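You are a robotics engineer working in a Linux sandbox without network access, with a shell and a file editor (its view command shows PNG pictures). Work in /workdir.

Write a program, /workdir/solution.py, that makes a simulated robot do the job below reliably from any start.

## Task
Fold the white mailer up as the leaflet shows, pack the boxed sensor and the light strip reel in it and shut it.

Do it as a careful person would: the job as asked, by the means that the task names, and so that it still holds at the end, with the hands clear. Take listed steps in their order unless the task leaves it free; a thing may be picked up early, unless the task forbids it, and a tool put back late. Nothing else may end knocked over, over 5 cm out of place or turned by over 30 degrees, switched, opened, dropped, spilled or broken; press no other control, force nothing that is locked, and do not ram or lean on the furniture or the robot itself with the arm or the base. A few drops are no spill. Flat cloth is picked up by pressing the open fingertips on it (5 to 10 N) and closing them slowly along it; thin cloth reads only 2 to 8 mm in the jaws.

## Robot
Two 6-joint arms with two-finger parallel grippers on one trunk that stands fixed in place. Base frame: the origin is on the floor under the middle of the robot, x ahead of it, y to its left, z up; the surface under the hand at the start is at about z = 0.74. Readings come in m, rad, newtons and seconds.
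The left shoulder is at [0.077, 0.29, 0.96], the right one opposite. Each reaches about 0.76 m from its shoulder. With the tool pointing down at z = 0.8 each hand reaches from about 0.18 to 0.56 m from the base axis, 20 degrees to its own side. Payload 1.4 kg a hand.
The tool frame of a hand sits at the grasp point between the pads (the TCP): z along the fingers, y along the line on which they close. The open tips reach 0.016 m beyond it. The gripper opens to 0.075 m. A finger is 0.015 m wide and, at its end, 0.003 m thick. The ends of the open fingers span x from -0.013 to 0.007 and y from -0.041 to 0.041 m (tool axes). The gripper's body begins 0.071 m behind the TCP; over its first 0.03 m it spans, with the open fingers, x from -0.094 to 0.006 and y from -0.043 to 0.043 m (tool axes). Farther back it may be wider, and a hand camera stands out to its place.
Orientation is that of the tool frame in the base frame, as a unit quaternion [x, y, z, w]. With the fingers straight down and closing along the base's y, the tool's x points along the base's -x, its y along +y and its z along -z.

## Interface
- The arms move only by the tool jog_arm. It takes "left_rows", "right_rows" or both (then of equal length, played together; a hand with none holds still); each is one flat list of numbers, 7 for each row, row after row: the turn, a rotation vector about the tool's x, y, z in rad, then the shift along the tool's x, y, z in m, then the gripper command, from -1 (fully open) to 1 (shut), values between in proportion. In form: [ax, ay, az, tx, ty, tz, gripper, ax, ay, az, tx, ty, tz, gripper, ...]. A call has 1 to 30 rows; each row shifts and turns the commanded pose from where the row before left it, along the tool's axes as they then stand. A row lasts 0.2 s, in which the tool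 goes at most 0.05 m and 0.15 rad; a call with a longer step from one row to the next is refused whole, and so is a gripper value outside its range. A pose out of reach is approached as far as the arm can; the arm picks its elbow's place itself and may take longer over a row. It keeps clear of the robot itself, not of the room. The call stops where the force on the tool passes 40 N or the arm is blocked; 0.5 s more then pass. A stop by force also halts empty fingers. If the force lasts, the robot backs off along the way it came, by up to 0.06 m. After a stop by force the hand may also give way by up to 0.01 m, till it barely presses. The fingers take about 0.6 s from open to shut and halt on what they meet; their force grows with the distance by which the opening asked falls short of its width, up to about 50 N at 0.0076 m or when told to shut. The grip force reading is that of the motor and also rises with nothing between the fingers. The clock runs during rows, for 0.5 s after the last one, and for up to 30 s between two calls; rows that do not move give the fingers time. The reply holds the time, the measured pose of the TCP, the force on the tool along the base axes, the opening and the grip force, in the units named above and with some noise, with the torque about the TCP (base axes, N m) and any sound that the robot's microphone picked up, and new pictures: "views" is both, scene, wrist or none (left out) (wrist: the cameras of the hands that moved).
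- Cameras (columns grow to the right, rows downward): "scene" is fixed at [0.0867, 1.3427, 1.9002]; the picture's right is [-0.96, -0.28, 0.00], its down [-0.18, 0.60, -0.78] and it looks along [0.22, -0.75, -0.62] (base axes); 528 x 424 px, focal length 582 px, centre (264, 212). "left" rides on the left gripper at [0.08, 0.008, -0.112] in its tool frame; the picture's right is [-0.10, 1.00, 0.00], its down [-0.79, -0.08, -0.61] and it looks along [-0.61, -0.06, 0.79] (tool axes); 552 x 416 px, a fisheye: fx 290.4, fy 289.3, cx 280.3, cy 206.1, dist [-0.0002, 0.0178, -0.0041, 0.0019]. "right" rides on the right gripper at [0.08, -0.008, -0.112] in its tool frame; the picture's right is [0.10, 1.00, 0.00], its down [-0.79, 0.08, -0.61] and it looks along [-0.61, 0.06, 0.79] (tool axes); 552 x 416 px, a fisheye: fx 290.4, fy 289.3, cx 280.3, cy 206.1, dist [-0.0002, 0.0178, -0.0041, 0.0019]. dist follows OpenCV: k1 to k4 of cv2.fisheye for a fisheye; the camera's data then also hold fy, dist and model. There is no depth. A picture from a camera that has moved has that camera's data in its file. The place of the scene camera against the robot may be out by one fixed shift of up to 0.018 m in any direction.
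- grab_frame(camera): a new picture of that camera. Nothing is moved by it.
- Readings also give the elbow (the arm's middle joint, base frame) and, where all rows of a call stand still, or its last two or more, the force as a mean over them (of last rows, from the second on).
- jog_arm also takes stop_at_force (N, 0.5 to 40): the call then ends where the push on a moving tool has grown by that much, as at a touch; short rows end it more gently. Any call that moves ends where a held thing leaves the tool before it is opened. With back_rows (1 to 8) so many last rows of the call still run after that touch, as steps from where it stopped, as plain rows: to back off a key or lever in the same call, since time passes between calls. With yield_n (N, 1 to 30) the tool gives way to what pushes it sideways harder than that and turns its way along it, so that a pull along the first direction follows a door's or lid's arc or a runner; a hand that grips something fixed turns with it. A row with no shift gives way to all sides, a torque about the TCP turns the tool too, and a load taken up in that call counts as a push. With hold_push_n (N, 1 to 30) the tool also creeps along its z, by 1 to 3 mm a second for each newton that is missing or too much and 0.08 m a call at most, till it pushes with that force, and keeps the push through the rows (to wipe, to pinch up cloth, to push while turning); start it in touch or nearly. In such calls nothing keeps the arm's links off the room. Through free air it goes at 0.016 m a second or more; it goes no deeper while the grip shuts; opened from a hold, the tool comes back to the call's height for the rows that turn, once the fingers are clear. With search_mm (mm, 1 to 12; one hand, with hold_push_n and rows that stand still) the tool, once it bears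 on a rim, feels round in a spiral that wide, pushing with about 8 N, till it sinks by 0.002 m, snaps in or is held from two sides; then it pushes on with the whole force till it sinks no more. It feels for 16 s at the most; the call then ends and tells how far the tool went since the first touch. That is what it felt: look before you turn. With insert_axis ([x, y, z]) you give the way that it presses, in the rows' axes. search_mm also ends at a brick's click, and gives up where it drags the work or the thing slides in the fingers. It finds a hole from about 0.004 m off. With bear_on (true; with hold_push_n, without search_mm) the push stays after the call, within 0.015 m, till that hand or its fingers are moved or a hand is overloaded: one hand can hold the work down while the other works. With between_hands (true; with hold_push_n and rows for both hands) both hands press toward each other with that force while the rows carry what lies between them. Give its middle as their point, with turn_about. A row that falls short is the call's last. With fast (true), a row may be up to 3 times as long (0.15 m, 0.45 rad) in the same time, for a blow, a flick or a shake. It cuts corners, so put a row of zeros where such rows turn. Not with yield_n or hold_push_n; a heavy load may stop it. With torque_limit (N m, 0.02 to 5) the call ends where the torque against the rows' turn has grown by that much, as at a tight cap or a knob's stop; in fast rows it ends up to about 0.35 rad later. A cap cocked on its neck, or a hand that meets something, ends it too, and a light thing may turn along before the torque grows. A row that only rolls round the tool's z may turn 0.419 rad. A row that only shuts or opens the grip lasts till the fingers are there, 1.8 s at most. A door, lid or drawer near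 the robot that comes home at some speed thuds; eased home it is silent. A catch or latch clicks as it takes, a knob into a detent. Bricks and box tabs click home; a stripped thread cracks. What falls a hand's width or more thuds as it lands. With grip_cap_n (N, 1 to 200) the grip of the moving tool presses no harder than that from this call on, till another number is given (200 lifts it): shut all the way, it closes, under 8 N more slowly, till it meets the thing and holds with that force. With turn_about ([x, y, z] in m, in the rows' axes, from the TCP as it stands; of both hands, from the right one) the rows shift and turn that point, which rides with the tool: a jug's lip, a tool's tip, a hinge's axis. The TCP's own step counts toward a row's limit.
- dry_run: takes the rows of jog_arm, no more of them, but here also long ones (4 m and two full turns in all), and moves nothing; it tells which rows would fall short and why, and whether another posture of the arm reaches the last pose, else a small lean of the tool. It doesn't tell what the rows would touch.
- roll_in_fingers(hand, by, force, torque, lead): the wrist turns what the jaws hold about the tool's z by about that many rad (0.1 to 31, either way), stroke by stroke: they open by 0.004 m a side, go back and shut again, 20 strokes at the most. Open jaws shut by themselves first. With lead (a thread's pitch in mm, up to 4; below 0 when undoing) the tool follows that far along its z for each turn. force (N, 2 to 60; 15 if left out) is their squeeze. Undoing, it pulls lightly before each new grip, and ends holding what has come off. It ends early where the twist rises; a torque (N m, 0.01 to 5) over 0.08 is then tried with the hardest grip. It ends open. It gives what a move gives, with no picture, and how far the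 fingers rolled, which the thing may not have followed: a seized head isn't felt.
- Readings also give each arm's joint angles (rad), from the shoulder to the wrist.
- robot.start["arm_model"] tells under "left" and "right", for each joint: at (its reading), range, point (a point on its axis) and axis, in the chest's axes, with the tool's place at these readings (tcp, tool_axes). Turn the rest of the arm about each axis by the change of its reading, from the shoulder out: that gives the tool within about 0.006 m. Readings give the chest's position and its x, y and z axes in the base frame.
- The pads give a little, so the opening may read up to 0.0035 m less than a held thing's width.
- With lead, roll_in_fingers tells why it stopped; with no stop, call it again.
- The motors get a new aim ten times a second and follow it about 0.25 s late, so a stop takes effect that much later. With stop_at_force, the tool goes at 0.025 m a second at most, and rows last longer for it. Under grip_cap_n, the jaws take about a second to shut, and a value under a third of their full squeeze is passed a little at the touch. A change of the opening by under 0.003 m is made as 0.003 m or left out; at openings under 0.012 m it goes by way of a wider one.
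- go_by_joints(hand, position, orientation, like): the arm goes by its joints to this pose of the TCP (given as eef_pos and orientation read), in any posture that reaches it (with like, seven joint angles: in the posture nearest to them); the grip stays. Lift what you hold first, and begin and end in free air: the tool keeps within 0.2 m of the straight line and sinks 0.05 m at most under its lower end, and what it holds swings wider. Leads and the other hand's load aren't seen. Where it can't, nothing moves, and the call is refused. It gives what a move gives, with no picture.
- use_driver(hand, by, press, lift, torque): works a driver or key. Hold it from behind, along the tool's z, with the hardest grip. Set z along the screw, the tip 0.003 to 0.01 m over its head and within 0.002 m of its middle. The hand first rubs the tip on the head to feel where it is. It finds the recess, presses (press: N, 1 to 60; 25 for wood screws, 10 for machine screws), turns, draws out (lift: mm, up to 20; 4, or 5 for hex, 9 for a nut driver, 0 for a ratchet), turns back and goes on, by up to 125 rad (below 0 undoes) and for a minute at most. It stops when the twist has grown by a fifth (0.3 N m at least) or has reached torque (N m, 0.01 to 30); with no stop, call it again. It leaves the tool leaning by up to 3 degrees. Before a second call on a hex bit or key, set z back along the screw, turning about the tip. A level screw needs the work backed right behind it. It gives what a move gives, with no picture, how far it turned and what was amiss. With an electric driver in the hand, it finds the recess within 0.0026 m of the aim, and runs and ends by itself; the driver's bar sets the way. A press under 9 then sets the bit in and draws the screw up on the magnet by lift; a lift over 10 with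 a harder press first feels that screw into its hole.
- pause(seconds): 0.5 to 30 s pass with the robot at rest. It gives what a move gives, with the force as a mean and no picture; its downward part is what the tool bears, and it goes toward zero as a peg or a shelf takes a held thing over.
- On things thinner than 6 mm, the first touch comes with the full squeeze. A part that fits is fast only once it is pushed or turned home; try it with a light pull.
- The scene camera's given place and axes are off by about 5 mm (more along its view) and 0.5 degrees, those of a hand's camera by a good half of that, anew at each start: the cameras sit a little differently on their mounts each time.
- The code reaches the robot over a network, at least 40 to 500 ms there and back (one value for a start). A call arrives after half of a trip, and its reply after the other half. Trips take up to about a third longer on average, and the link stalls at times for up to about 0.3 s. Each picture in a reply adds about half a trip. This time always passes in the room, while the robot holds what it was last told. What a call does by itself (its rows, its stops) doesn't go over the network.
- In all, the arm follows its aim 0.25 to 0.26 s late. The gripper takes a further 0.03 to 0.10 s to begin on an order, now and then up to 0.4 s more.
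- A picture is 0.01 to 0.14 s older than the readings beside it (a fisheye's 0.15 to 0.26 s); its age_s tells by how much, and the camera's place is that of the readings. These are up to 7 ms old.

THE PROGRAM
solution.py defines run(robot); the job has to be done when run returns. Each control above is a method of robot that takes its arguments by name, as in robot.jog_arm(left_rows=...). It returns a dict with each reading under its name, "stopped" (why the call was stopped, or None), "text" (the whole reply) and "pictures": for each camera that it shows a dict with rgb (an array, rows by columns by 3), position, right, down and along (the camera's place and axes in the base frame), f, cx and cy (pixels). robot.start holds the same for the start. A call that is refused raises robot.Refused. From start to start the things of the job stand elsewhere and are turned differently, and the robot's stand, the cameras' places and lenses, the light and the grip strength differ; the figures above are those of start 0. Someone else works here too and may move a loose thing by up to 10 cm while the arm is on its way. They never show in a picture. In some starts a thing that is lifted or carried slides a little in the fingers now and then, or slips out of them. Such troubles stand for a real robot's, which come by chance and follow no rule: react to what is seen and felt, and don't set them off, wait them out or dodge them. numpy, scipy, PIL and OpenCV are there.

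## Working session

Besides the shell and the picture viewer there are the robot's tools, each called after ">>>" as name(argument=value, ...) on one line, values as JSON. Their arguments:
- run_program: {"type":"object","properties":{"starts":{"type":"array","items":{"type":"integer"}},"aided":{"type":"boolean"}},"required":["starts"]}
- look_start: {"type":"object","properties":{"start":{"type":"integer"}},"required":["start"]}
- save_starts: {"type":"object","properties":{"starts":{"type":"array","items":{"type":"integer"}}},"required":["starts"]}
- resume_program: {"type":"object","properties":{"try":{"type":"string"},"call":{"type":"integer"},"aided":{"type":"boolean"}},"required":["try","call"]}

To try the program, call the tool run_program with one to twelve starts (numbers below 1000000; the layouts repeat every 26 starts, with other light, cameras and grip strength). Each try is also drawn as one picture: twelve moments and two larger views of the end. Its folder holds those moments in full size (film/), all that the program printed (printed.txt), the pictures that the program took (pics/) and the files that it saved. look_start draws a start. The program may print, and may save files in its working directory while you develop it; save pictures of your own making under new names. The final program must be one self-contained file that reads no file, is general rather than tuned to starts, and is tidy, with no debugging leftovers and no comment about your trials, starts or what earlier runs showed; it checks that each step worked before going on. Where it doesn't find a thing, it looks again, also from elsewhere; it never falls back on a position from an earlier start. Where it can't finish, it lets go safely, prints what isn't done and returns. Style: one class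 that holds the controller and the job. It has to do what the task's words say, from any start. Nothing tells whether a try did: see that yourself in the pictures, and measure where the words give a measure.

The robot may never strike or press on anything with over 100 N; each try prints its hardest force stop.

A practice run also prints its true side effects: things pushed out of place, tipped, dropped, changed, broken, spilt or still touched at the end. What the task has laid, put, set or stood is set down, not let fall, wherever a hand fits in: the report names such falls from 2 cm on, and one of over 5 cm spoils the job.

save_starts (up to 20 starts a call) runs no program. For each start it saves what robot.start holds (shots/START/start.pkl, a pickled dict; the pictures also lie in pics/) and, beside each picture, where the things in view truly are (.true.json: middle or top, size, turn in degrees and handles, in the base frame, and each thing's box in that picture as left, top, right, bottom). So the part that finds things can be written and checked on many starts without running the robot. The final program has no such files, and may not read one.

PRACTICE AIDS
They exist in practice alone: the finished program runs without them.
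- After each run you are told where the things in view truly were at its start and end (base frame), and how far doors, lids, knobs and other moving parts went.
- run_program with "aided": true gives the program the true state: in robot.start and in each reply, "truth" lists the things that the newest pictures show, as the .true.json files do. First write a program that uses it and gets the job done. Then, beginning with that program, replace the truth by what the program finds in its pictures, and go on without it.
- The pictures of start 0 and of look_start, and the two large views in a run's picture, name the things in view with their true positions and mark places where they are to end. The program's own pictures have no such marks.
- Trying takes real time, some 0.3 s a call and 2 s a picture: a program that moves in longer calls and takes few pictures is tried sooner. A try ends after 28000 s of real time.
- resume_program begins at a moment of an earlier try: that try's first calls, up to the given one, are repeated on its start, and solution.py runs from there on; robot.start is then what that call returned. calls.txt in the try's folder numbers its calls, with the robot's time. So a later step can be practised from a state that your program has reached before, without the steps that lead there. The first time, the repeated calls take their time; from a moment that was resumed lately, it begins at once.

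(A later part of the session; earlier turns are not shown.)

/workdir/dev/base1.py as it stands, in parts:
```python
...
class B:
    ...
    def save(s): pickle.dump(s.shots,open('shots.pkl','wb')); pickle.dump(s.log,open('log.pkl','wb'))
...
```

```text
truly, at the start (base frame, m): white mailer middle [0.428, -0.003, 0.741], turned -127.0 degrees; boxed sensor middle [0.432, 0.296, 0.749], turned -180.0 degrees; white mailer inside top [0.432, -0.006, 0.743], turned -127.0 degrees; light strip reel middle [0.419, -0.33, 0.748], turned -84.0 degrees; white mailer right inner wall middle [0.312, -0.159, 0.741], turned to 0.0 degrees (shut 90.0, open 0.0); white mailer right wall top middle [0.333, -0.131, 0.741], turned to 0.0 degrees (shut 90.0, open 0.0); white mailer right outer wall middle [0.353, -0.103, 0.741], turned to -0.0 degrees (shut 90.0, open 0.0); white mailer right front ear middle [0.29, -0.044, 0.741], turned to -0.0 degrees (shut 90.0, open 0.0); white mailer right back ear middle [0.429, -0.147, 0.741], turned to 0.0 degrees (shut 90.0, open 0.0); white mailer front wall middle [0.358, 0.049, 0.741], turned to 0.0 degrees (shut 90.0, open 0.0); white mailer right lid wing middle [0.505, -0.192, 0.741], turned to 0.0 degrees (shut 90.0, open 0.0); white mailer back wall middle [0.499, -0.056, 0.741], turned to -0.0 degrees (shut 90.0, open 0.0); white mailer lid middle [0.568, -0.108, 0.741], turned to -0.0 degrees (shut 90.0, open 0.0); white mailer left front ear middle [0.428, 0.141, 0.741], turned to -0.0 degrees (shut 90.0, open 0.0); white mailer left outer wall middle [0.503, 0.097, 0.741], turned to -0.0 degrees (shut 90.0, open 0.0); white mailer left back ear middle [0.567, 0.037, 0.741], turned to 0.0 degrees (shut 90.0, open 0.0)
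truly, at the end (base frame, m): white mailer right wall top middle [0.409, -0.097, 0.805], turned to 80.6 degrees (shut 90.0, open 0.0); white mailer left wall top middle [0.407, 0.084, 0.805], turned to 80.1 degrees (shut 90.0, open 0.0); white mailer right outer wall middle [0.409, -0.1, 0.773], turned to 89.6 degrees (shut 90.0, open 0.0); white mailer right inner wall middle [0.409, -0.093, 0.775], turned to 98.7 degrees (shut 90.0, open 0.0); white mailer left outer wall middle [0.407, 0.087, 0.773], turned to 89.6 degrees (shut 90.0, open 0.0); white mailer left inner wall middle [0.407, 0.08, 0.775], turned to 99.1 degrees (shut 90.0, open 0.0); white mailer left lid wing middle [0.408, 0.073, 0.779], turned to 95.4 degrees (shut 90.0, open 0.0); white mailer lid middle [0.409, -0.007, 0.802], turned to 91.2 degrees (shut 90.0, open 0.0); white mailer front wall middle [0.351, -0.007, 0.773], turned to 89.2 degrees (shut 90.0, open 0.0); white mailer back wall middle [0.464, -0.006, 0.773], turned to 91.2 degrees (shut 90.0, open 0.0)
truly, parts that move: white mailer right inner wall turns from 90 (shut) to 0 (open) degrees: 0 at the start, 0 to 111.4 on the way, 98.7 at the end; white mailer right wall top turns from 90 (shut) to 0 (open) degrees: 0 at the start, -1.1 to 98.1 on the way, 80.6 at the end; white mailer right outer wall turns from 90 (shut) to 0 (open) degrees: -0 at the start, -0.1 to 90.4 on the way, 89.6 at the end; white mailer right front ear turns from 90 (shut) to 0 (open) degrees: -0 at the start, -77.6 to 155.9 on the way, 89.5 at the end; white mailer right back ear turns from 90 (shut) to 0 (open) degrees: 0 at the start, -5.8 to 139.4 on the way, 89.5 at the end; white mailer front wall turns from 90 (shut) to 0 (open) degrees: 0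 at the start, 0 to 161 on the way, 89.2 at the end; white mailer right lid wing turns from 90 (shut) to 0 (open) degrees: 0 at the start, 0 to 172 on the way, 95.6 at the end; white mailer back wall turns from 90 (shut) to 0 (open) degrees: -0 at the start, -0 to 91.2 on the way, 91.2 at the end

start 327: the program ran to its end; ended at 881 s after 525 calls; force stops 1, the hardest at 76 N; side effects: none; picture: runs/126_start327/film.png
truly, at the start (base frame, m): white mailer middle [0.47, 0.102, 0.741], turned -71.0 degrees; boxed sensor middle [0.68, 0.415, 0.749], turned 106.0 degrees; white mailer inside top [0.474, 0.104, 0.743], turned -71.0 degrees; light strip reel middle [0.435, -0.23, 0.748], turned -29.0 degrees; white mailer right front ear middle [0.425, -0.034, 0.741], turned to -0.0 degrees (shut 90.0, open 0.0); white mailer front wall middle [0.387, 0.074, 0.741], turned to 0.0 degrees (shut 90.0, open 0.0); white mailer right outer wall middle [0.51, -0.016, 0.741], turned to -0.0 degrees (shut 90.0, open 0.0); white mailer right wall top middle [0.521, -0.049, 0.741], turned to 0.0 degrees (shut 90.0, open 0.0); white mailer left front ear middle [0.351, 0.184, 0.741], turned to -0.0 degrees (shut 90.0, open 0.0); white mailer right inner wall middle [0.532, -0.082, 0.741], turned to 0.0 degrees (shut 90.0, open 0.0); white mailer left inner wall middle [0.408, 0.286, 0.741], turned to 0.0 degrees (shut 90.0, open 0.0); white mailer left outer wall middle [0.43, 0.221, 0.741], turned to -0.0 degrees (shut 90.0, open 0.0); white mailer right back ear middle [0.589, 0.021, 0.741], turned to 0.0 degrees (shut 90.0, open 0.0); white mailer left wall top middle [0.419, 0.254, 0.741], turned to 0.0 degrees (shut 90.0, open 0.0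); white mailer back wall middle [0.554, 0.131, 0.741], turned to -0.0 degrees (shut 90.0, open 0.0); white mailer left back ear middle [0.515, 0.239, 0.741], turned to 0.0 degrees (shut 90.0, open 0.0)
truly, at the end (base frame, m): white mailer middle [0.443, 0.09, 0.794], turned -145.0 degrees; boxed sensor middle [0.531, 0.4, 0.749], turned -179.0 degrees; white mailer inside top [0.444, 0.088, 0.791], turned -145.0 degrees; light strip reel middle [0.417, -0.362, 0.748], turned -59.0 degrees; white mailer right inner wall middle [0.361, -0.058, 0.824], turned to 14.3 degrees (shut 90.0, open 0.0); white mailer right wall top middle [0.357, -0.026, 0.813], turned to 1.4 degrees (shut 90.0, open 0.0); white mailer right lid wing middle [0.436, -0.084, 0.742], turned to 0.4 degrees (shut 90.0, open 0.0); white mailer right outer wall middle [0.362, 0.007, 0.803], turned to 49.5 degrees (shut 90.0, open 0.0); white mailer right front ear middle [0.377, 0.025, 0.833], turned to 88.1 degrees (shut 90.0, open 0.0); white mailer right back ear middle [0.391, -0.008, 0.765], turned to 70.1 degrees (shut 90.0, open 0.0); white mailer tuck flap middle [0.569, -0.092, 0.742], turned to 0.1 degrees (shut 90.0, open 0.0); white mailer front wall middle [0.448, 0.083, 0.857], turned to 92.1 degrees (shut 90.0, open 0.0); white mailer left outer wall middle [0.546, 0.161, 0.794], turned to 0.7 degrees (shut 90.0, open 0.0); white mailer left front ear middle [0.528, 0.13, 0.833], turned to 84.1 degrees (shut 90.0, open 0.0); white mailer left wall top middle [0.575, 0.181, 0.795], turned to 0.5 degrees (shut 90.0, open 0.0); white mailer lid middle [0.522, -0.024, 0.742], turned to -0.2 degrees (shut 90.0, open 0.0)
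truly, parts that move: white mailer right front ear turns from 90 (shut) to 0 (open) degrees: -0 at the start, -77.3 to 156 on the way, 88.1 at the end; white mailer front wall turns from 90 (shut) to 0 (open) degrees: 0 at the start, 0 to 160.9 on the way, 92.1 at the end; white mailer right outer wall turns from 90 (shut) to 0 (open) degrees: -0 at the start, -0.1 to 90.8 on the way, 49.5 at the end; white mailer right wall top turns from 90 (shut) to 0 (open) degrees: 0 at the start, -4.1 to 13 on the way, 1.4 at the end; white mailer left front ear turns from 90 (shut) to 0 (open) degrees: -0 at the start, -77.3 to 156.5 on the way, 84.1 at the end; white mailer right inner wall turns from 90 (shut) to 0 (open) degrees: 0 at the start, 0 to 30.9 on the way, 14.3 at the end; white mailer left inner wall turns from 90 (shut) to 0 (open) degrees: 0 at the start, 0 to 47.7 on the way, 19.2 at the end; white mailer left outer wall turns from 90 (shut) to 0 (open) degrees: -0 at the start, -0.1 to 4.6 on the way, 0.7 at the end
Looking again because a hand was stopped on its way.
Looking again because a hand was stopped on its way.
Stopped because the mailer is not to be seen as it should be. Not done: folding the mailer, packing it, shutting it.

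start 329: the program ran to its end; ended at 1081 s after 723 calls; force stops 0; side effects: none; picture: runs/126_start329/film.png
truly, at the start (base frame, m): white mailer middle [0.432, 0.024, 0.741], turned -117.0 degrees; boxed sensor middle [0.303, 0.343, 0.749], turned -128.0 degrees; white mailer inside top [0.435, 0.022, 0.743], turned -117.0 degrees; light strip reel middle [0.49, -0.305, 0.748], turned 92.0 degrees; white mailer left front ear middle [0.407, 0.166, 0.741], turned to -0.0 degrees (shut 90.0, open 0.0); white mailer front wall middle [0.354, 0.064, 0.741], turned to 0.0 degrees (shut 90.0, open 0.0); white mailer left outer wall middle [0.489, 0.135, 0.741], turned to -0.0 degrees (shut 90.0, open 0.0); white mailer left wall top middle [0.504, 0.166, 0.741], turned to 0.0 degrees (shut 90.0, open 0.0); white mailer left inner wall middle [0.52, 0.197, 0.741], turned to 0.0 degrees (shut 90.0, open 0.0); white mailer right front ear middle [0.302, -0.039, 0.741], turned to -0.0 degrees (shut 90.0, open 0.0); white mailer right inner wall middle [0.343, -0.149, 0.741], turned to 0.0 degrees (shut 90.0, open 0.0); white mailer left back ear middle [0.561, 0.087, 0.741], turned to 0.0 degrees (shut 90.0, open 0.0); white mailer right wall top middle [0.359, -0.118, 0.741], turned to 0.0 degrees (shut 90.0, open 0.0); white mailer right outer wall middle [0.375, -0.087, 0.741], turned to -0.0 degrees (shut 90.0, open 0.0); white mailer back wall middle [0.51, -0.016, 0.741], turned to -0.0 degrees (shut 90.0, open 0.0); white mailer right back ear middle [0.457, -0.118, 0.741], turned to 0.0 degrees (shut 90.0, open 0.0)
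truly, at the end (base frame, m): white mailer left wall top middle [0.379, 0.094, 0.805], turned to 80.1 degrees (shut 90.0, open 0.0); white mailer right wall top middle [0.376, -0.086, 0.805], turned to 80.9 degrees (shut 90.0, open 0.0); white mailer left outer wall middle [0.379, 0.097, 0.773], turned to 89.6 degrees (shut 90.0, open 0.0); white mailer right outer wall middle [0.376, -0.09, 0.773], turned to 89.6 degrees (shut 90.0, open 0.0); white mailer left inner wall middle [0.379, 0.09, 0.775], turned to 99.1 degrees (shut 90.0, open 0.0); white mailer right inner wall middle [0.376, -0.083, 0.775], turned to 98.4 degrees (shut 90.0, open 0.0); white mailer left lid wing middle [0.38, 0.084, 0.779], turned to 94.4 degrees (shut 90.0, open 0.0); white mailer lid middle [0.378, 0.004, 0.802], turned to 91.2 degrees (shut 90.0, open 0.0); white mailer front wall middle [0.321, 0.005, 0.773], turned to 89.2 degrees (shut 90.0, open 0.0); white mailer back wall middle [0.433, 0.003, 0.773], turned to 91.2 degrees (shut 90.0, open 0.0)
truly, parts that move: white mailer left front ear turns from 90 (shut) to 0 (open) degrees: -0 at the start, -76.9 to 156.7 on the way, 89.5 at the end; white mailer front wall turns from 90 (shut) to 0 (open) degrees: 0 at the start, 0 to 160.8 on the way, 89.2 at the end; white mailer left outer wall turns from 90 (shut) to 0 (open) degrees: -0 at the start, -0.1 to 90.4 on the way, 89.6 at the end; white mailer left wall top turns from 90 (shut) to 0 (open) degrees: 0 at the start, 0 to 99 on the way, 80.1 at the end; white mailer left inner wall turns from 90 (shut) to 0 (open) degrees: 0 at the start, -0.1 to 109.2 on the way, 99.1 at the end; white mailer right front ear turns from 90 (shut) to 0 (open) degrees: -0 at the start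, -76.9 to 156.1 on the way, 89.5 at the end; white mailer right inner wall turns from 90 (shut) to 0 (open) degrees: 0 at the start, 0 to 110.9 on the way, 98.4 at the end; white mailer left back ear turns from 90 (shut) to 0 (open) degrees: 0 at the start, -6.3 to 142.4 on the way, 89.5 at the end

start 331: the program ran to its end; ended at 965 s after 668 calls; force stops 0; side effects: none; picture: runs/126_start331/film.png
truly, at the start (base frame, m): white mailer middle [0.441, -0.13, 0.741], turned -79.0 degrees; boxed sensor middle [0.486, 0.329, 0.749], turned -126.0 degrees; white mailer inside top [0.445, -0.129, 0.743], turned -79.0 degrees; light strip reel middle [0.357, -0.43, 0.748], turned 13.0 degrees; white mailer front wall middle [0.355, -0.147, 0.741], turned to 0.0 degrees (shut 90.0, open 0.0); white mailer right front ear middle [0.378, -0.26, 0.741], turned to -0.0 degrees (shut 90.0, open 0.0); white mailer left front ear middle [0.334, -0.034, 0.741], turned to -0.0 degrees (shut 90.0, open 0.0); white mailer right outer wall middle [0.465, -0.253, 0.741], turned to -0.0 degrees (shut 90.0, open 0.0); white mailer right wall top middle [0.471, -0.287, 0.741], turned to 0.0 degrees (shut 90.0, open 0.0); white mailer left outer wall middle [0.417, -0.008, 0.741], turned to -0.0 degrees (shut 90.0, open 0.0); white mailer right inner wall middle [0.478, -0.321, 0.741], turned to 0.0 degrees (shut 90.0, open 0.0); white mailer left wall top middle [0.41, 0.027, 0.741], turned to 0.0 degrees (shut 90.0, open 0.0); white mailer back wall middle [0.527, -0.113, 0.741], turned to -0.0 degrees (shut 90.0, open 0.0); white mailer right back ear middle [0.548, -0.226, 0.741], turned to 0.0 degrees (shut 90.0, open 0.0); white mailer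 left inner wall middle [0.404, 0.06, 0.741], turned to 0.0 degrees (shut 90.0, open 0.0); white mailer left back ear middle [0.504, -0.001, 0.741], turned to 0.0 degrees (shut 90.0, open 0.0)
truly, at the end (base frame, m): white mailer middle [0.416, 0.002, 0.741], turned -86.0 degrees; white mailer left wall top middle [0.409, 0.092, 0.805], turned to 79.4 degrees (shut 90.0, open 0.0); white mailer right wall top middle [0.423, -0.088, 0.805], turned to 80.8 degrees (shut 90.0, open 0.0); white mailer left outer wall middle [0.409, 0.095, 0.773], turned to 89.7 degrees (shut 90.0, open 0.0); white mailer left inner wall middle [0.41, 0.088, 0.775], turned to 99.9 degrees (shut 90.0, open 0.0); white mailer right outer wall middle [0.423, -0.091, 0.773], turned to 89.6 degrees (shut 90.0, open 0.0); white mailer left lid wing middle [0.411, 0.081, 0.779], turned to 95.6 degrees (shut 90.0, open 0.0); white mailer right inner wall middle [0.423, -0.084, 0.775], turned to 98.5 degrees (shut 90.0, open 0.0); white mailer lid middle [0.417, 0.002, 0.802], turned to 91.2 degrees (shut 90.0, open 0.0); white mailer front wall middle [0.359, -0.003, 0.773], turned to 89.2 degrees (shut 90.0, open 0.0); white mailer tuck flap middle [0.362, -0.002, 0.772], turned to 88.4 degrees (shut 90.0, open 0.0); white mailer back wall middle [0.472, 0.006, 0.773], turned to 91.2 degrees (shut 90.0, open 0.0)
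truly, parts that move: white mailer front wall turns from 90 (shut) to 0 (open) degrees: 0 at the start, 0 to 160.7 on the way, 89.2 at the end; white mailer right front ear turns from 90 (shut) to 0 (open) degrees: -0 at the start, -76.7 to 156.9 on the way, 89.5 at the end; white mailer left front ear turns from 90 (shut) to 0 (open) degrees: -0 at the start, -76.7 to 157.7 on the way, 89.5 at the end; white mailer right outer wall turns from 90 (shut) to 0 (open) degrees: -0 at the start, -1.1 to 90.4 on the way, 89.6 at the end; white mailer right wall top turns from 90 (shut) to 0 (open) degrees: 0 at the start, -1.4 to 98.7 on the way, 80.8 at the end; white mailer left outer wall turns from 90 (shut) to 0 (open) degrees: -0 at the start, -0.1 to 90.5 on the way, 89.7 at the end; white mailer right inner wall turns from 90 (shut) to 0 (open) degrees: 0 at the start, 0 to 110.7 on the way, 98.5 at the end; white mailer left wall top turns from 90 (shut) to 0 (open) degrees: 0 at the start, -0.5 to 98.4 on the way, 79.4 at the end

start 333: the program ran to its end; ended at 1321 s after 747 calls; force stops 0; side effects: none; picture: runs/126_start333/film.png
truly, at the start (base frame, m): white mailer middle [0.38, 0.116, 0.741], turned -123.0 degrees; boxed sensor middle [0.357, 0.393, 0.749], turned 110.0 degrees; white mailer inside top [0.384, 0.114, 0.743], turned -123.0 degrees; light strip reel middle [0.326, -0.184, 0.748], turned 51.0 degrees; white mailer right inner wall middle [0.276, -0.047, 0.741], turned to 0.0 degrees (shut 90.0, open 0.0); white mailer right wall top middle [0.294, -0.018, 0.741], turned to 0.0 degrees (shut 90.0, open 0.0); white mailer right outer wall middle [0.313, 0.011, 0.741], turned to -0.0 degrees (shut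 90.0, open 0.0); white mailer right front ear middle [0.245, 0.066, 0.741], turned to -0.0 degrees (shut 90.0, open 0.0); white mailer right back ear middle [0.392, -0.027, 0.741], turned to 0.0 degrees (shut 90.0, open 0.0); white mailer right lid wing middle [0.471, -0.066, 0.741], turned to 0.0 degrees (shut 90.0, open 0.0); white mailer front wall middle [0.306, 0.164, 0.741], turned to 0.0 degrees (shut 90.0, open 0.0); white mailer back wall middle [0.455, 0.069, 0.741], turned to -0.0 degrees (shut 90.0, open 0.0); white mailer lid middle [0.527, 0.023, 0.741], turned to -0.0 degrees (shut 90.0, open 0.0); white mailer tuck flap middle [0.597, -0.022, 0.741], turned to -0.0 degrees (shut 90.0, open 0.0); white mailer left outer wall middle [0.448, 0.222, 0.741], turned to -0.0 degrees (shut 90.0, open 0.0); white mailer left front ear middle [0.369, 0.26, 0.741], turned to -0.0 degrees (shut 90.0, open 0.0)
truly, at the end (base frame, m): white mailer left wall top middle [0.413, 0.129, 0.805], turned to 79.8 degrees (shut 90.0, open 0.0); white mailer left outer wall middle [0.414, 0.132, 0.773], turned to 89.6 degrees (shut 90.0, open 0.0); white mailer left inner wall middle [0.411, 0.125, 0.775], turned to 99.5 degrees (shut 90.0, open 0.0); white mailer left lid wing middle [0.409, 0.119, 0.779], turned to 95.6 degrees (shut 90.0, open 0.0); white mailer front wall middle [0.323, 0.071, 0.773], turned to 89.2 degrees (shut 90.0, open 0.0); white mailer tuck flap middle [0.326, 0.069, 0.772], turned to 88.4 degrees (shut 90.0, open 0.0); white mailer lid middle [0.375, 0.047, 0.802], turned to 91.2 degrees (shut 90.0, open 0.0); white mailer right wall top middle [0.337, -0.035, 0.805], turned to 80.2 degrees (shut 90.0, open 0.0); white mailer right outer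 wall middle [0.336, -0.038, 0.773], turned to 89.6 degrees (shut 90.0, open 0.0); white mailer right inner wall middle [0.339, -0.032, 0.775], turned to 99.1 degrees (shut 90.0, open 0.0); white mailer back wall middle [0.426, 0.023, 0.773], turned to 91.2 degrees (shut 90.0, open 0.0)
truly, parts that move: white mailer right inner wall turns from 90 (shut) to 0 (open) degrees: 0 at the start, 0 to 111.2 on the way, 99.1 at the end; white mailer right wall top turns from 90 (shut) to 0 (open) degrees: 0 at the start, -0.1 to 98.1 on the way, 80.2 at the end; white mailer right outer wall turns from 90 (shut) to 0 (open) degrees: -0 at the start, -0.1 to 90.5 on the way, 89.6 at the end; white mailer right front ear turns from 90 (shut) to 0 (open) degrees: -0 at the start, -76.2 to 155.8 on the way, 89.5 at the end; white mailer right back ear turns from 90 (shut) to 0 (open) degrees: 0 at the start, -6.4 to 140.7 on the way, 89.5 at the end; white mailer right lid wing turns from 90 (shut) to 0 (open) degrees: 0 at the start, 0 to 172 on the way, 95.7 at the end; white mailer front wall turns from 90 (shut) to 0 (open) degrees: 0 at the start, 0 to 160.5 on the way, 89.2 at the end; white mailer back wall turns from 90 (shut) to 0 (open) degrees: -0 at the start, -0 to 91.2 on the way, 91.2 at the end

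start 335: the program ran to its end; ended at 1054 s after 679 calls; force stops 0; side effects: none; picture: runs/126_start335/film.png
truly, at the start (base frame, m): white mailer middle [0.397, 0.14, 0.741], turned -101.0 degrees; boxed sensor middle [0.361, 0.411, 0.749], turned -6.0 degrees; white mailer inside top [0.401, 0.14, 0.743], turned -101.0 degrees; light strip reel middle [0.4, -0.319, 0.748], turned -169.0 degrees; white mailer left front ear middle [0.334, 0.269, 0.741], turned to -0.0 degrees (shut 90.0, open 0.0); white mailer left outer wall middle [0.421, 0.263, 0.741], turned to -0.0 degrees (shut 90.0, open 0.0); white mailer left wall top middle [0.427, 0.297, 0.741], turned to 0.0 degrees (shut 90.0, open 0.0); white mailer left inner wall middle [0.434, 0.331, 0.741], turned to 0.0 degrees (shut 90.0, open 0.0); white mailer front wall middle [0.311, 0.157, 0.741], turned to 0.0 degrees (shut 90.0, open 0.0); white mailer right front ear middle [0.291, 0.044, 0.741], turned to -0.0 degrees (shut 90.0, open 0.0); white mailer right inner wall middle [0.361, -0.05, 0.741], turned to 0.0 degrees (shut 90.0, open 0.0); white mailer left back ear middle [0.504, 0.237, 0.741], turned to 0.0 degrees (shut 90.0, open 0.0); white mailer right wall top middle [0.368, -0.017, 0.741], turned to 0.0 degrees (shut 90.0, open 0.0); white mailer right outer wall middle [0.374, 0.018, 0.741], turned to -0.0 degrees (shut 90.0, open 0.0); white mailer back wall middle [0.484, 0.124, 0.741], turned to -0.0 degrees (shut 90.0, open 0.0); white mailer right back ear middle [0.461, 0.011, 0.741], turned to 0.0 degrees (shut 90.0, open 0.0)
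truly, at the end (base frame, m): white mailer left wall top middle [0.394, 0.082, 0.805], turned to 80.2 degrees (shut 90.0, open 0.0); white mailer right wall top middle [0.393, -0.098, 0.805], turned to 79.5 degrees (shut 90.0, open 0.0); white mailer left outer wall middle [0.394, 0.085, 0.773], turned to 89.6 degrees (shut 90.0, open 0.0); white mailer right outer wall middle [0.393, -0.101, 0.773], turned to 89.7 degrees (shut 90.0, open 0.0); white mailer left inner wall middle [0.394, 0.078, 0.775], turned to 99.1 degrees (shut 90.0, open 0.0); white mailer right inner wall middle [0.393, -0.094, 0.775], turned to 99.7 degrees (shut 90.0, open 0.0); white mailer left lid wing middle [0.395, 0.072, 0.779], turned to 95.5 degrees (shut 90.0, open 0.0); white mailer lid middle [0.394, -0.008, 0.802], turned to 91.2 degrees (shut 90.0, open 0.0); white mailer front wall middle [0.337, -0.008, 0.773], turned to 89.2 degrees (shut 90.0, open 0.0); white mailer tuck flap middle [0.34, -0.008, 0.772], turned to 88.4 degrees (shut 90.0, open 0.0); white mailer back wall middle [0.449, -0.008, 0.773], turned to 91.2 degrees (shut 90.0, open 0.0)
truly, parts that move: white mailer left front ear turns from 90 (shut) to 0 (open) degrees: -0 at the start, -77.2 to 157.1 on the way, 89.5 at the end; white mailer left outer wall turns from 90 (shut) to 0 (open) degrees: -0 at the start, -0.1 to 90.4 on the way, 89.6 at the end; white mailer left wall top turns from 90 (shut) to 0 (open) degrees: 0 at the start, -0.1 to 98.2 on the way, 80.2 at the end; white mailer left inner wall turns from 90 (shut) to 0 (open) degrees: 0 at the start, 0 to 109 on the way, 99.1 at the end; white mailer front wall turns from 90 (shut) to 0 (open) degrees: 0 at the start, 0 to 160.8 on the way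, 89.2 at the end; white mailer right front ear turns from 90 (shut) to 0 (open) degrees: -0 at the start, -77.2 to 156.3 on the way, 89.5 at the end; white mailer right inner wall turns from 90 (shut) to 0 (open) degrees: 0 at the start, -0.2 to 111.1 on the way, 99.7 at the end; white mailer left back ear turns from 90 (shut) to 0 (open) degrees: 0 at the start, -4.9 to 143.8 on the way, 89.5 at the end
```

```bash
cd /workdir; cp solution.py old/solution_126.py; rm -rf old/src_126; cp -r src old/src_126; ls runs/126_start327 runs/126_start327/film; tail -40 runs/126_start327/calls.txt | cut -c1-220; for s in 313 315 317 319 321 323 324 327 329 331 333 335; do echo $s; cat runs/126_start$s/printed.txt; done
```

```text
runs/126_start327:
calls.txt
film
film.png
pics
printed.txt
solution.py

runs/126_start327/film:
00_0s.png
01_46s.png
02_72s.png
03_109s.png
04_159s.png
05_224s.png
06_279s.png
07_390s.png
08_535s.png
09_697s.png
10_775s.png
11_881s.png
486 807.8 s grab_frame
487 808.6 s grab_frame
488 812.4 s jog_arm
489 815.3 s jog_arm
490 816.7 s jog_arm
491 818.1 s jog_arm
492 819.5 s jog_arm
493 821.7 s jog_arm
494 824.1 s jog_arm
495 828.2 s jog_arm
496 829.2 s jog_arm
497 830.8 s jog_arm
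498 832.0 s jog_arm
499 834.0 s jog_arm
500 835.2 s jog_arm
501 836.8 s jog_arm
502 838.4 s jog_arm
503 839.4 s jog_arm
504 844.2 s jog_arm
505 845.4 s go_by_joints
506 850.7 s jog_arm
507 852.2 s jog_arm
508 852.5 s grab_frame
509 853.0 s grab_frame
510 853.7 s grab_frame
511 855.3 s jog_arm
512 855.6 s grab_frame
513 860.4 s jog_arm
514 860.7 s grab_frame
515 863.9 s jog_arm
516 864.2 s grab_frame
517 867.0 s jog_arm
518 867.3 s grab_frame
519 869.3 s jog_arm
520 870.7 s jog_arm
521 871.9 s jog_arm
522 873.3 s jog_arm
523 875.5 s jog_arm
524 876.6 s go_by_joints
525 881.0 s jog_arm
313
315
317
319
321
323
324
327
Looking again because a hand was stopped on its way.
Looking again because a hand was stopped on its way.
Stopped because the mailer is not to be seen as it should be. Not done: folding the mailer, packing it, shutting it.
329
331
333
335
```

View /workdir/runs/126_start327/film.png

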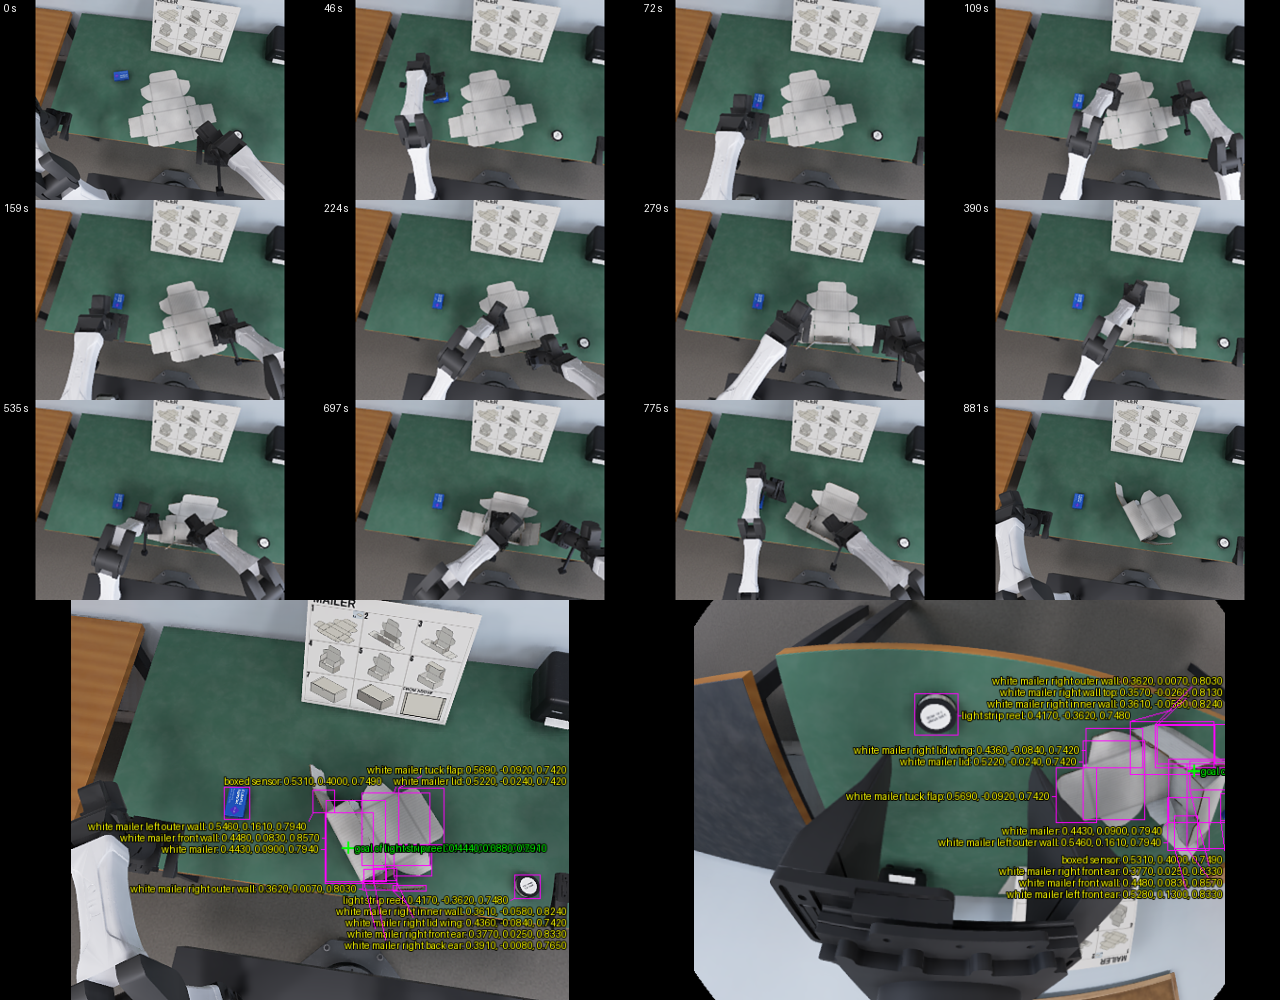

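```bash
cd /workdir; ls runs/126_start327/pics | grep -v json | tail -50 | tr '\n' ' '; echo; sed -n 385,490p runs/126_start327/calls.txt | awk '{printf "%s:%s:%s  ", $1,$2,substr($4,1,4)}'; echo; grep -n "def " src/d_fold.py src/g_run.py; cat src/g_run.py
```

```text
177_right.png 197_left.png 198_right.png 207_left.png 208_right.png 213_right.png 228_right.png 234_left.png 250_left.png 255_left.png 269_left.png 271_right.png 300_right.png 322_left.png 325_left.png 332_right.png 352_right.png 364_right.png 367_right.png 374_left.png 393_left.png 407_left.png 418_left.png 419_right.png 422_left.png 426_right.png 427_right.png 448_right.png 472_left.png 473_right.png 476_left.png 483_right.png 485_right.png 487_right.png 490_right.png 491_right.png 528_right.png 529_right.png 531_right.png 533_right.png 535_right.png 537_right.png 538_right.png 560_left.png 561_right.png 562_left.png 564_left.png 567_left.png 569_left.png 571_left.png 
385:650.4:jog_  386:651.8:jog_  387:653.3:jog_  388:654.7:jog_  389:656.9:jog_  390:658.0:jog_  391:659.0:jog_  392:660.2:jog_  393:661.4:jog_  394:662.7:jog_  395:664.3:jog_  396:665.7:jog_  397:667.3:jog_  398:668.9:jog_  399:670.3:jog_  400:670.6:grab  401:674.3:jog_  402:675.9:jog_  403:677.1:jog_  404:678.3:jog_  405:679.3:jog_  406:680.3:jog_  407:681.5:jog_  408:682.5:jog_  409:683.5:jog_  410:684.7:jog_  411:686.2:jog_  412:687.2:jog_  413:688.8:jog_  414:690.0:jog_  415:691.6:jog_  416:692.6:jog_  417:694.2:jog_  418:695.4:jog_  419:697.0:jog_  420:700.0:jog_  421:703.6:jog_  422:706.0:jog_  423:706.3:grab  424:707.4:grab  425:711.1:jog_  426:713.3:jog_  427:713.5:grab  428:716.0:jog_  429:717.5:jog_  430:718.9:jog_  431:720.3:jog_  432:723.1:jog_  433:724.7:jog_  434:725.0:grab  435:726.6:jog_  436:726.9:grab  437:728.3:jog_  438:728.6:grab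  439:730.0:jog_  440:732.0:jog_  441:732.2:grab  442:732.9:grab  443:735.5:jog_  444:737.1:jog_  445:738.3:jog_  446:739.5:jog_  447:740.5:jog_  448:741.5:jog_  449:742.5:jog_  450:743.7:jog_  451:744.9:jog_  452:746.1:jog_  453:747.1:jog_  454:748.7:jog_  455:749.9:jog_  456:751.1:jog_  457:752.3:jog_  458:753.5:jog_  459:754.5:jog_  460:755.7:jog_  461:758.5:jog_  462:759.9:jog_  463:761.5:jog_  464:762.9:jog_  465:768.1:jog_  466:769.6:jog_  467:771.4:jog_  468:773.0:jog_  469:774.6:jog_  470:776.2:jog_  471:777.8:jog_  472:779.8:jog_  473:781.4:jog_  474:783.4:jog_  475:784.4:go_b  476:788.2:jog_  477:788.5:grab  478:789.4:grab  479:793.2:jog_  480:793.5:grab  481:798.3:jog_  482:798.5:grab  483:801.7:jog_  484:802.0:grab  485:807.5:jog_  486:807.8:grab  487:808.6:grab  488:812.4:jog_  489:815.3:jog_  490:816.7:jog_  
src/d_fold.py:4:    def ear_path(self, steps, push):
src/d_fold.py:12:    def fork_ear(self):
src/d_fold.py:18:    def lift_front(self):
src/d_fold.py:34:    def front_path(self, angles, inset, push=None):
src/d_fold.py:50:    def crease_front(self, inset):
src/d_fold.py:71:    def see_front(self):
src/d_fold.py:75:    def fold_front(self):
src/d_fold.py:95:    def start_sides(self):
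src/d_fold.py:102:    def wing_path(self, angles, push=2.2):
src/d_fold.py:112:    def start_back(self):
src/d_fold.py:124:    def fork_wing(self):
src/d_fold.py:132:    def fold_back(self):
src/d_fold.py:152:    def back_ear_path(self, s, angles, push=2.5):
src/d_fold.py:161:    def fold_back_ear(self, s):
src/d_fold.py:175:    def front_ear_path(self, s, angles, wall=None):
src/d_fold.py:183:    def fold_front_ear(self, s):
src/d_fold.py:203:    def fold_ears(self, s):
src/d_fold.py:224:    def beside(s):
src/d_fold.py:228:    def hold_by_ear(self, s):
src/d_fold.py:233:        def place(wall, ear):
src/d_fold.py:259:    def hold_by_wall(self, s, x, z, tilt, goal):
src/d_fold.py:277:    def release(self, s):
src/d_fold.py:283:    def side_path(self, s, angles, push=2.3):
src/d_fold.py:292:    def start_side(self, s):
src/d_fold.py:302:    def roll_path(self, s, steps):
src/d_fold.py:316:    def approach(self, s, place, axes, gap):
src/d_fold.py:320:    def raise_side(self, s):
src/d_fold.py:333:    def prop_side(self, s):
src/d_fold.py:343:    def roll_side(self, s):
src/d_fold.py:350:    def squeeze_side(self, s):
src/d_fold.py:362:    def seat_tabs(self, s):
src/d_fold.py:382:    def side_closed(self, s):
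src/d_fold.py:397:    def click_side(self, s):
src/d_fold.py:408:    def lock(self, s):
src/d_fold.py:415:    def fold_side(self, s):
src/g_run.py:4:    def prepare(self):
src/g_run.py:12:    def attempt(self, step, spans, *arguments):
src/g_run.py:24:    def fold(self):
src/g_run.py:33:    def fill(self):
src/g_run.py:37:    def shut(self):
src/g_run.py:42:    def retire(self):
src/g_run.py:56:    def work(self):
src/g_run.py:67:def run(robot):

    # ---------------------------------------------------------------- the job

    def prepare(self):
        """Finds everything and clears the room that the blank needs."""
        if not any(self.survey(rise) for rise in (0, 50, -40)):
            raise Unfinished("the flat mailer is not to be seen")
        self.note("table", self.table_edge, self.table_end, *self.items.values())
        for name in ITEMS:
            self.make_room(name)

    def attempt(self, step, spans, *arguments):
        """Does a step. If it goes wrong, draws back, seeks the angles of the panels that it bends, and begins it again."""
        for _ in range(2):
            try:
                return step(*arguments)
            except (Unfinished, self.robot.Refused) as trouble:
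                print(f"Looking again because {trouble}.")
            self.retire()
            self.doubt(POSE, [15, 15, 0.1])
            self.overview(spans)
        return step(*arguments)

    def fold(self):
        self.attempt(self.fold_front, {"front": (0, 110), ("front ear", -1): (-55, 45)})
        self.attempt(self.start_sides, {("inner", s): (0, 45) for s in HAND})
        self.attempt(self.fold_back, {"back": (0, 110), ("wing", 1): (-30, 50)})
        for s in -1, 1:
            self.attempt(self.fold_ears, {"back": (40, 110), ("back ear", s): (-10, 110), ("front ear", s): (-55, 110)}, s)
        for s in -1, 1:
            self.attempt(self.fold_side, {("outer", s): (0, 95)}, s)

    def fill(self):
        for name in ITEMS:
            self.attempt(self.pack, {}, name)

    def shut(self):
        for s in HAND:
            self.attempt(self.fold_flaps, {"lid": (-35, 35), "tuck": (0, 100), ("wing", s): (-30, 110)}, s)
        self.attempt(self.close_lid, {"lid": (-20, 92)})

    def retire(self):
        """Lets go of everything and takes both hands out of the way."""
        for s in HAND:
            with suppress(Bumped):
                self.move(s, self.where(s), force=(0, 0, 0), rest=0)
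                self.set_jaws(s, min(max(self.gap(s) + 20, self.jaws[s]), 75))
            with suppress(Bumped):
                if self.where(s)[2] < 170:
                    self.back_out(s, 55)
                    self.let_go(s, np.clip(130 - self.where(s)[2], 10, 90))
        for s in HAND:
            with suppress(Bumped):
                self.hover({s: self.aside(s)})

    def work(self):
        steps = [("finding the things", self.prepare), ("folding the mailer", self.fold), ("packing it", self.fill), ("shutting it", self.shut)]
        try:
            while steps:
                steps[0][1]()
                steps.pop(0)
        except (Unfinished, self.robot.Refused) as trouble:
            print(f"Stopped because {trouble}. Not done: {', '.join(name for name, _ in steps)}.")
        self.retire()


def run(robot):
    MailerJob(robot).work()
```

```bash
cd /workdir; python3 - <<'E'
from PIL import Image
import glob
ss=[313,315,317,319,321,323,324,329,331,333,335]
W=Image.new('RGB',(4*400,3*330))
for i,s in enumerate(ss):
    fs=sorted(glob.glob(f'runs/126_start{s}/film/*.png'))
    im=Image.open(fs[-1]).convert('RGB'); 
    W.paste(im.resize((400,330)),((i%4)*400,(i//4)*330))
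W.save('/tmp/ends126.png')
E
```

```text
(no output)
```

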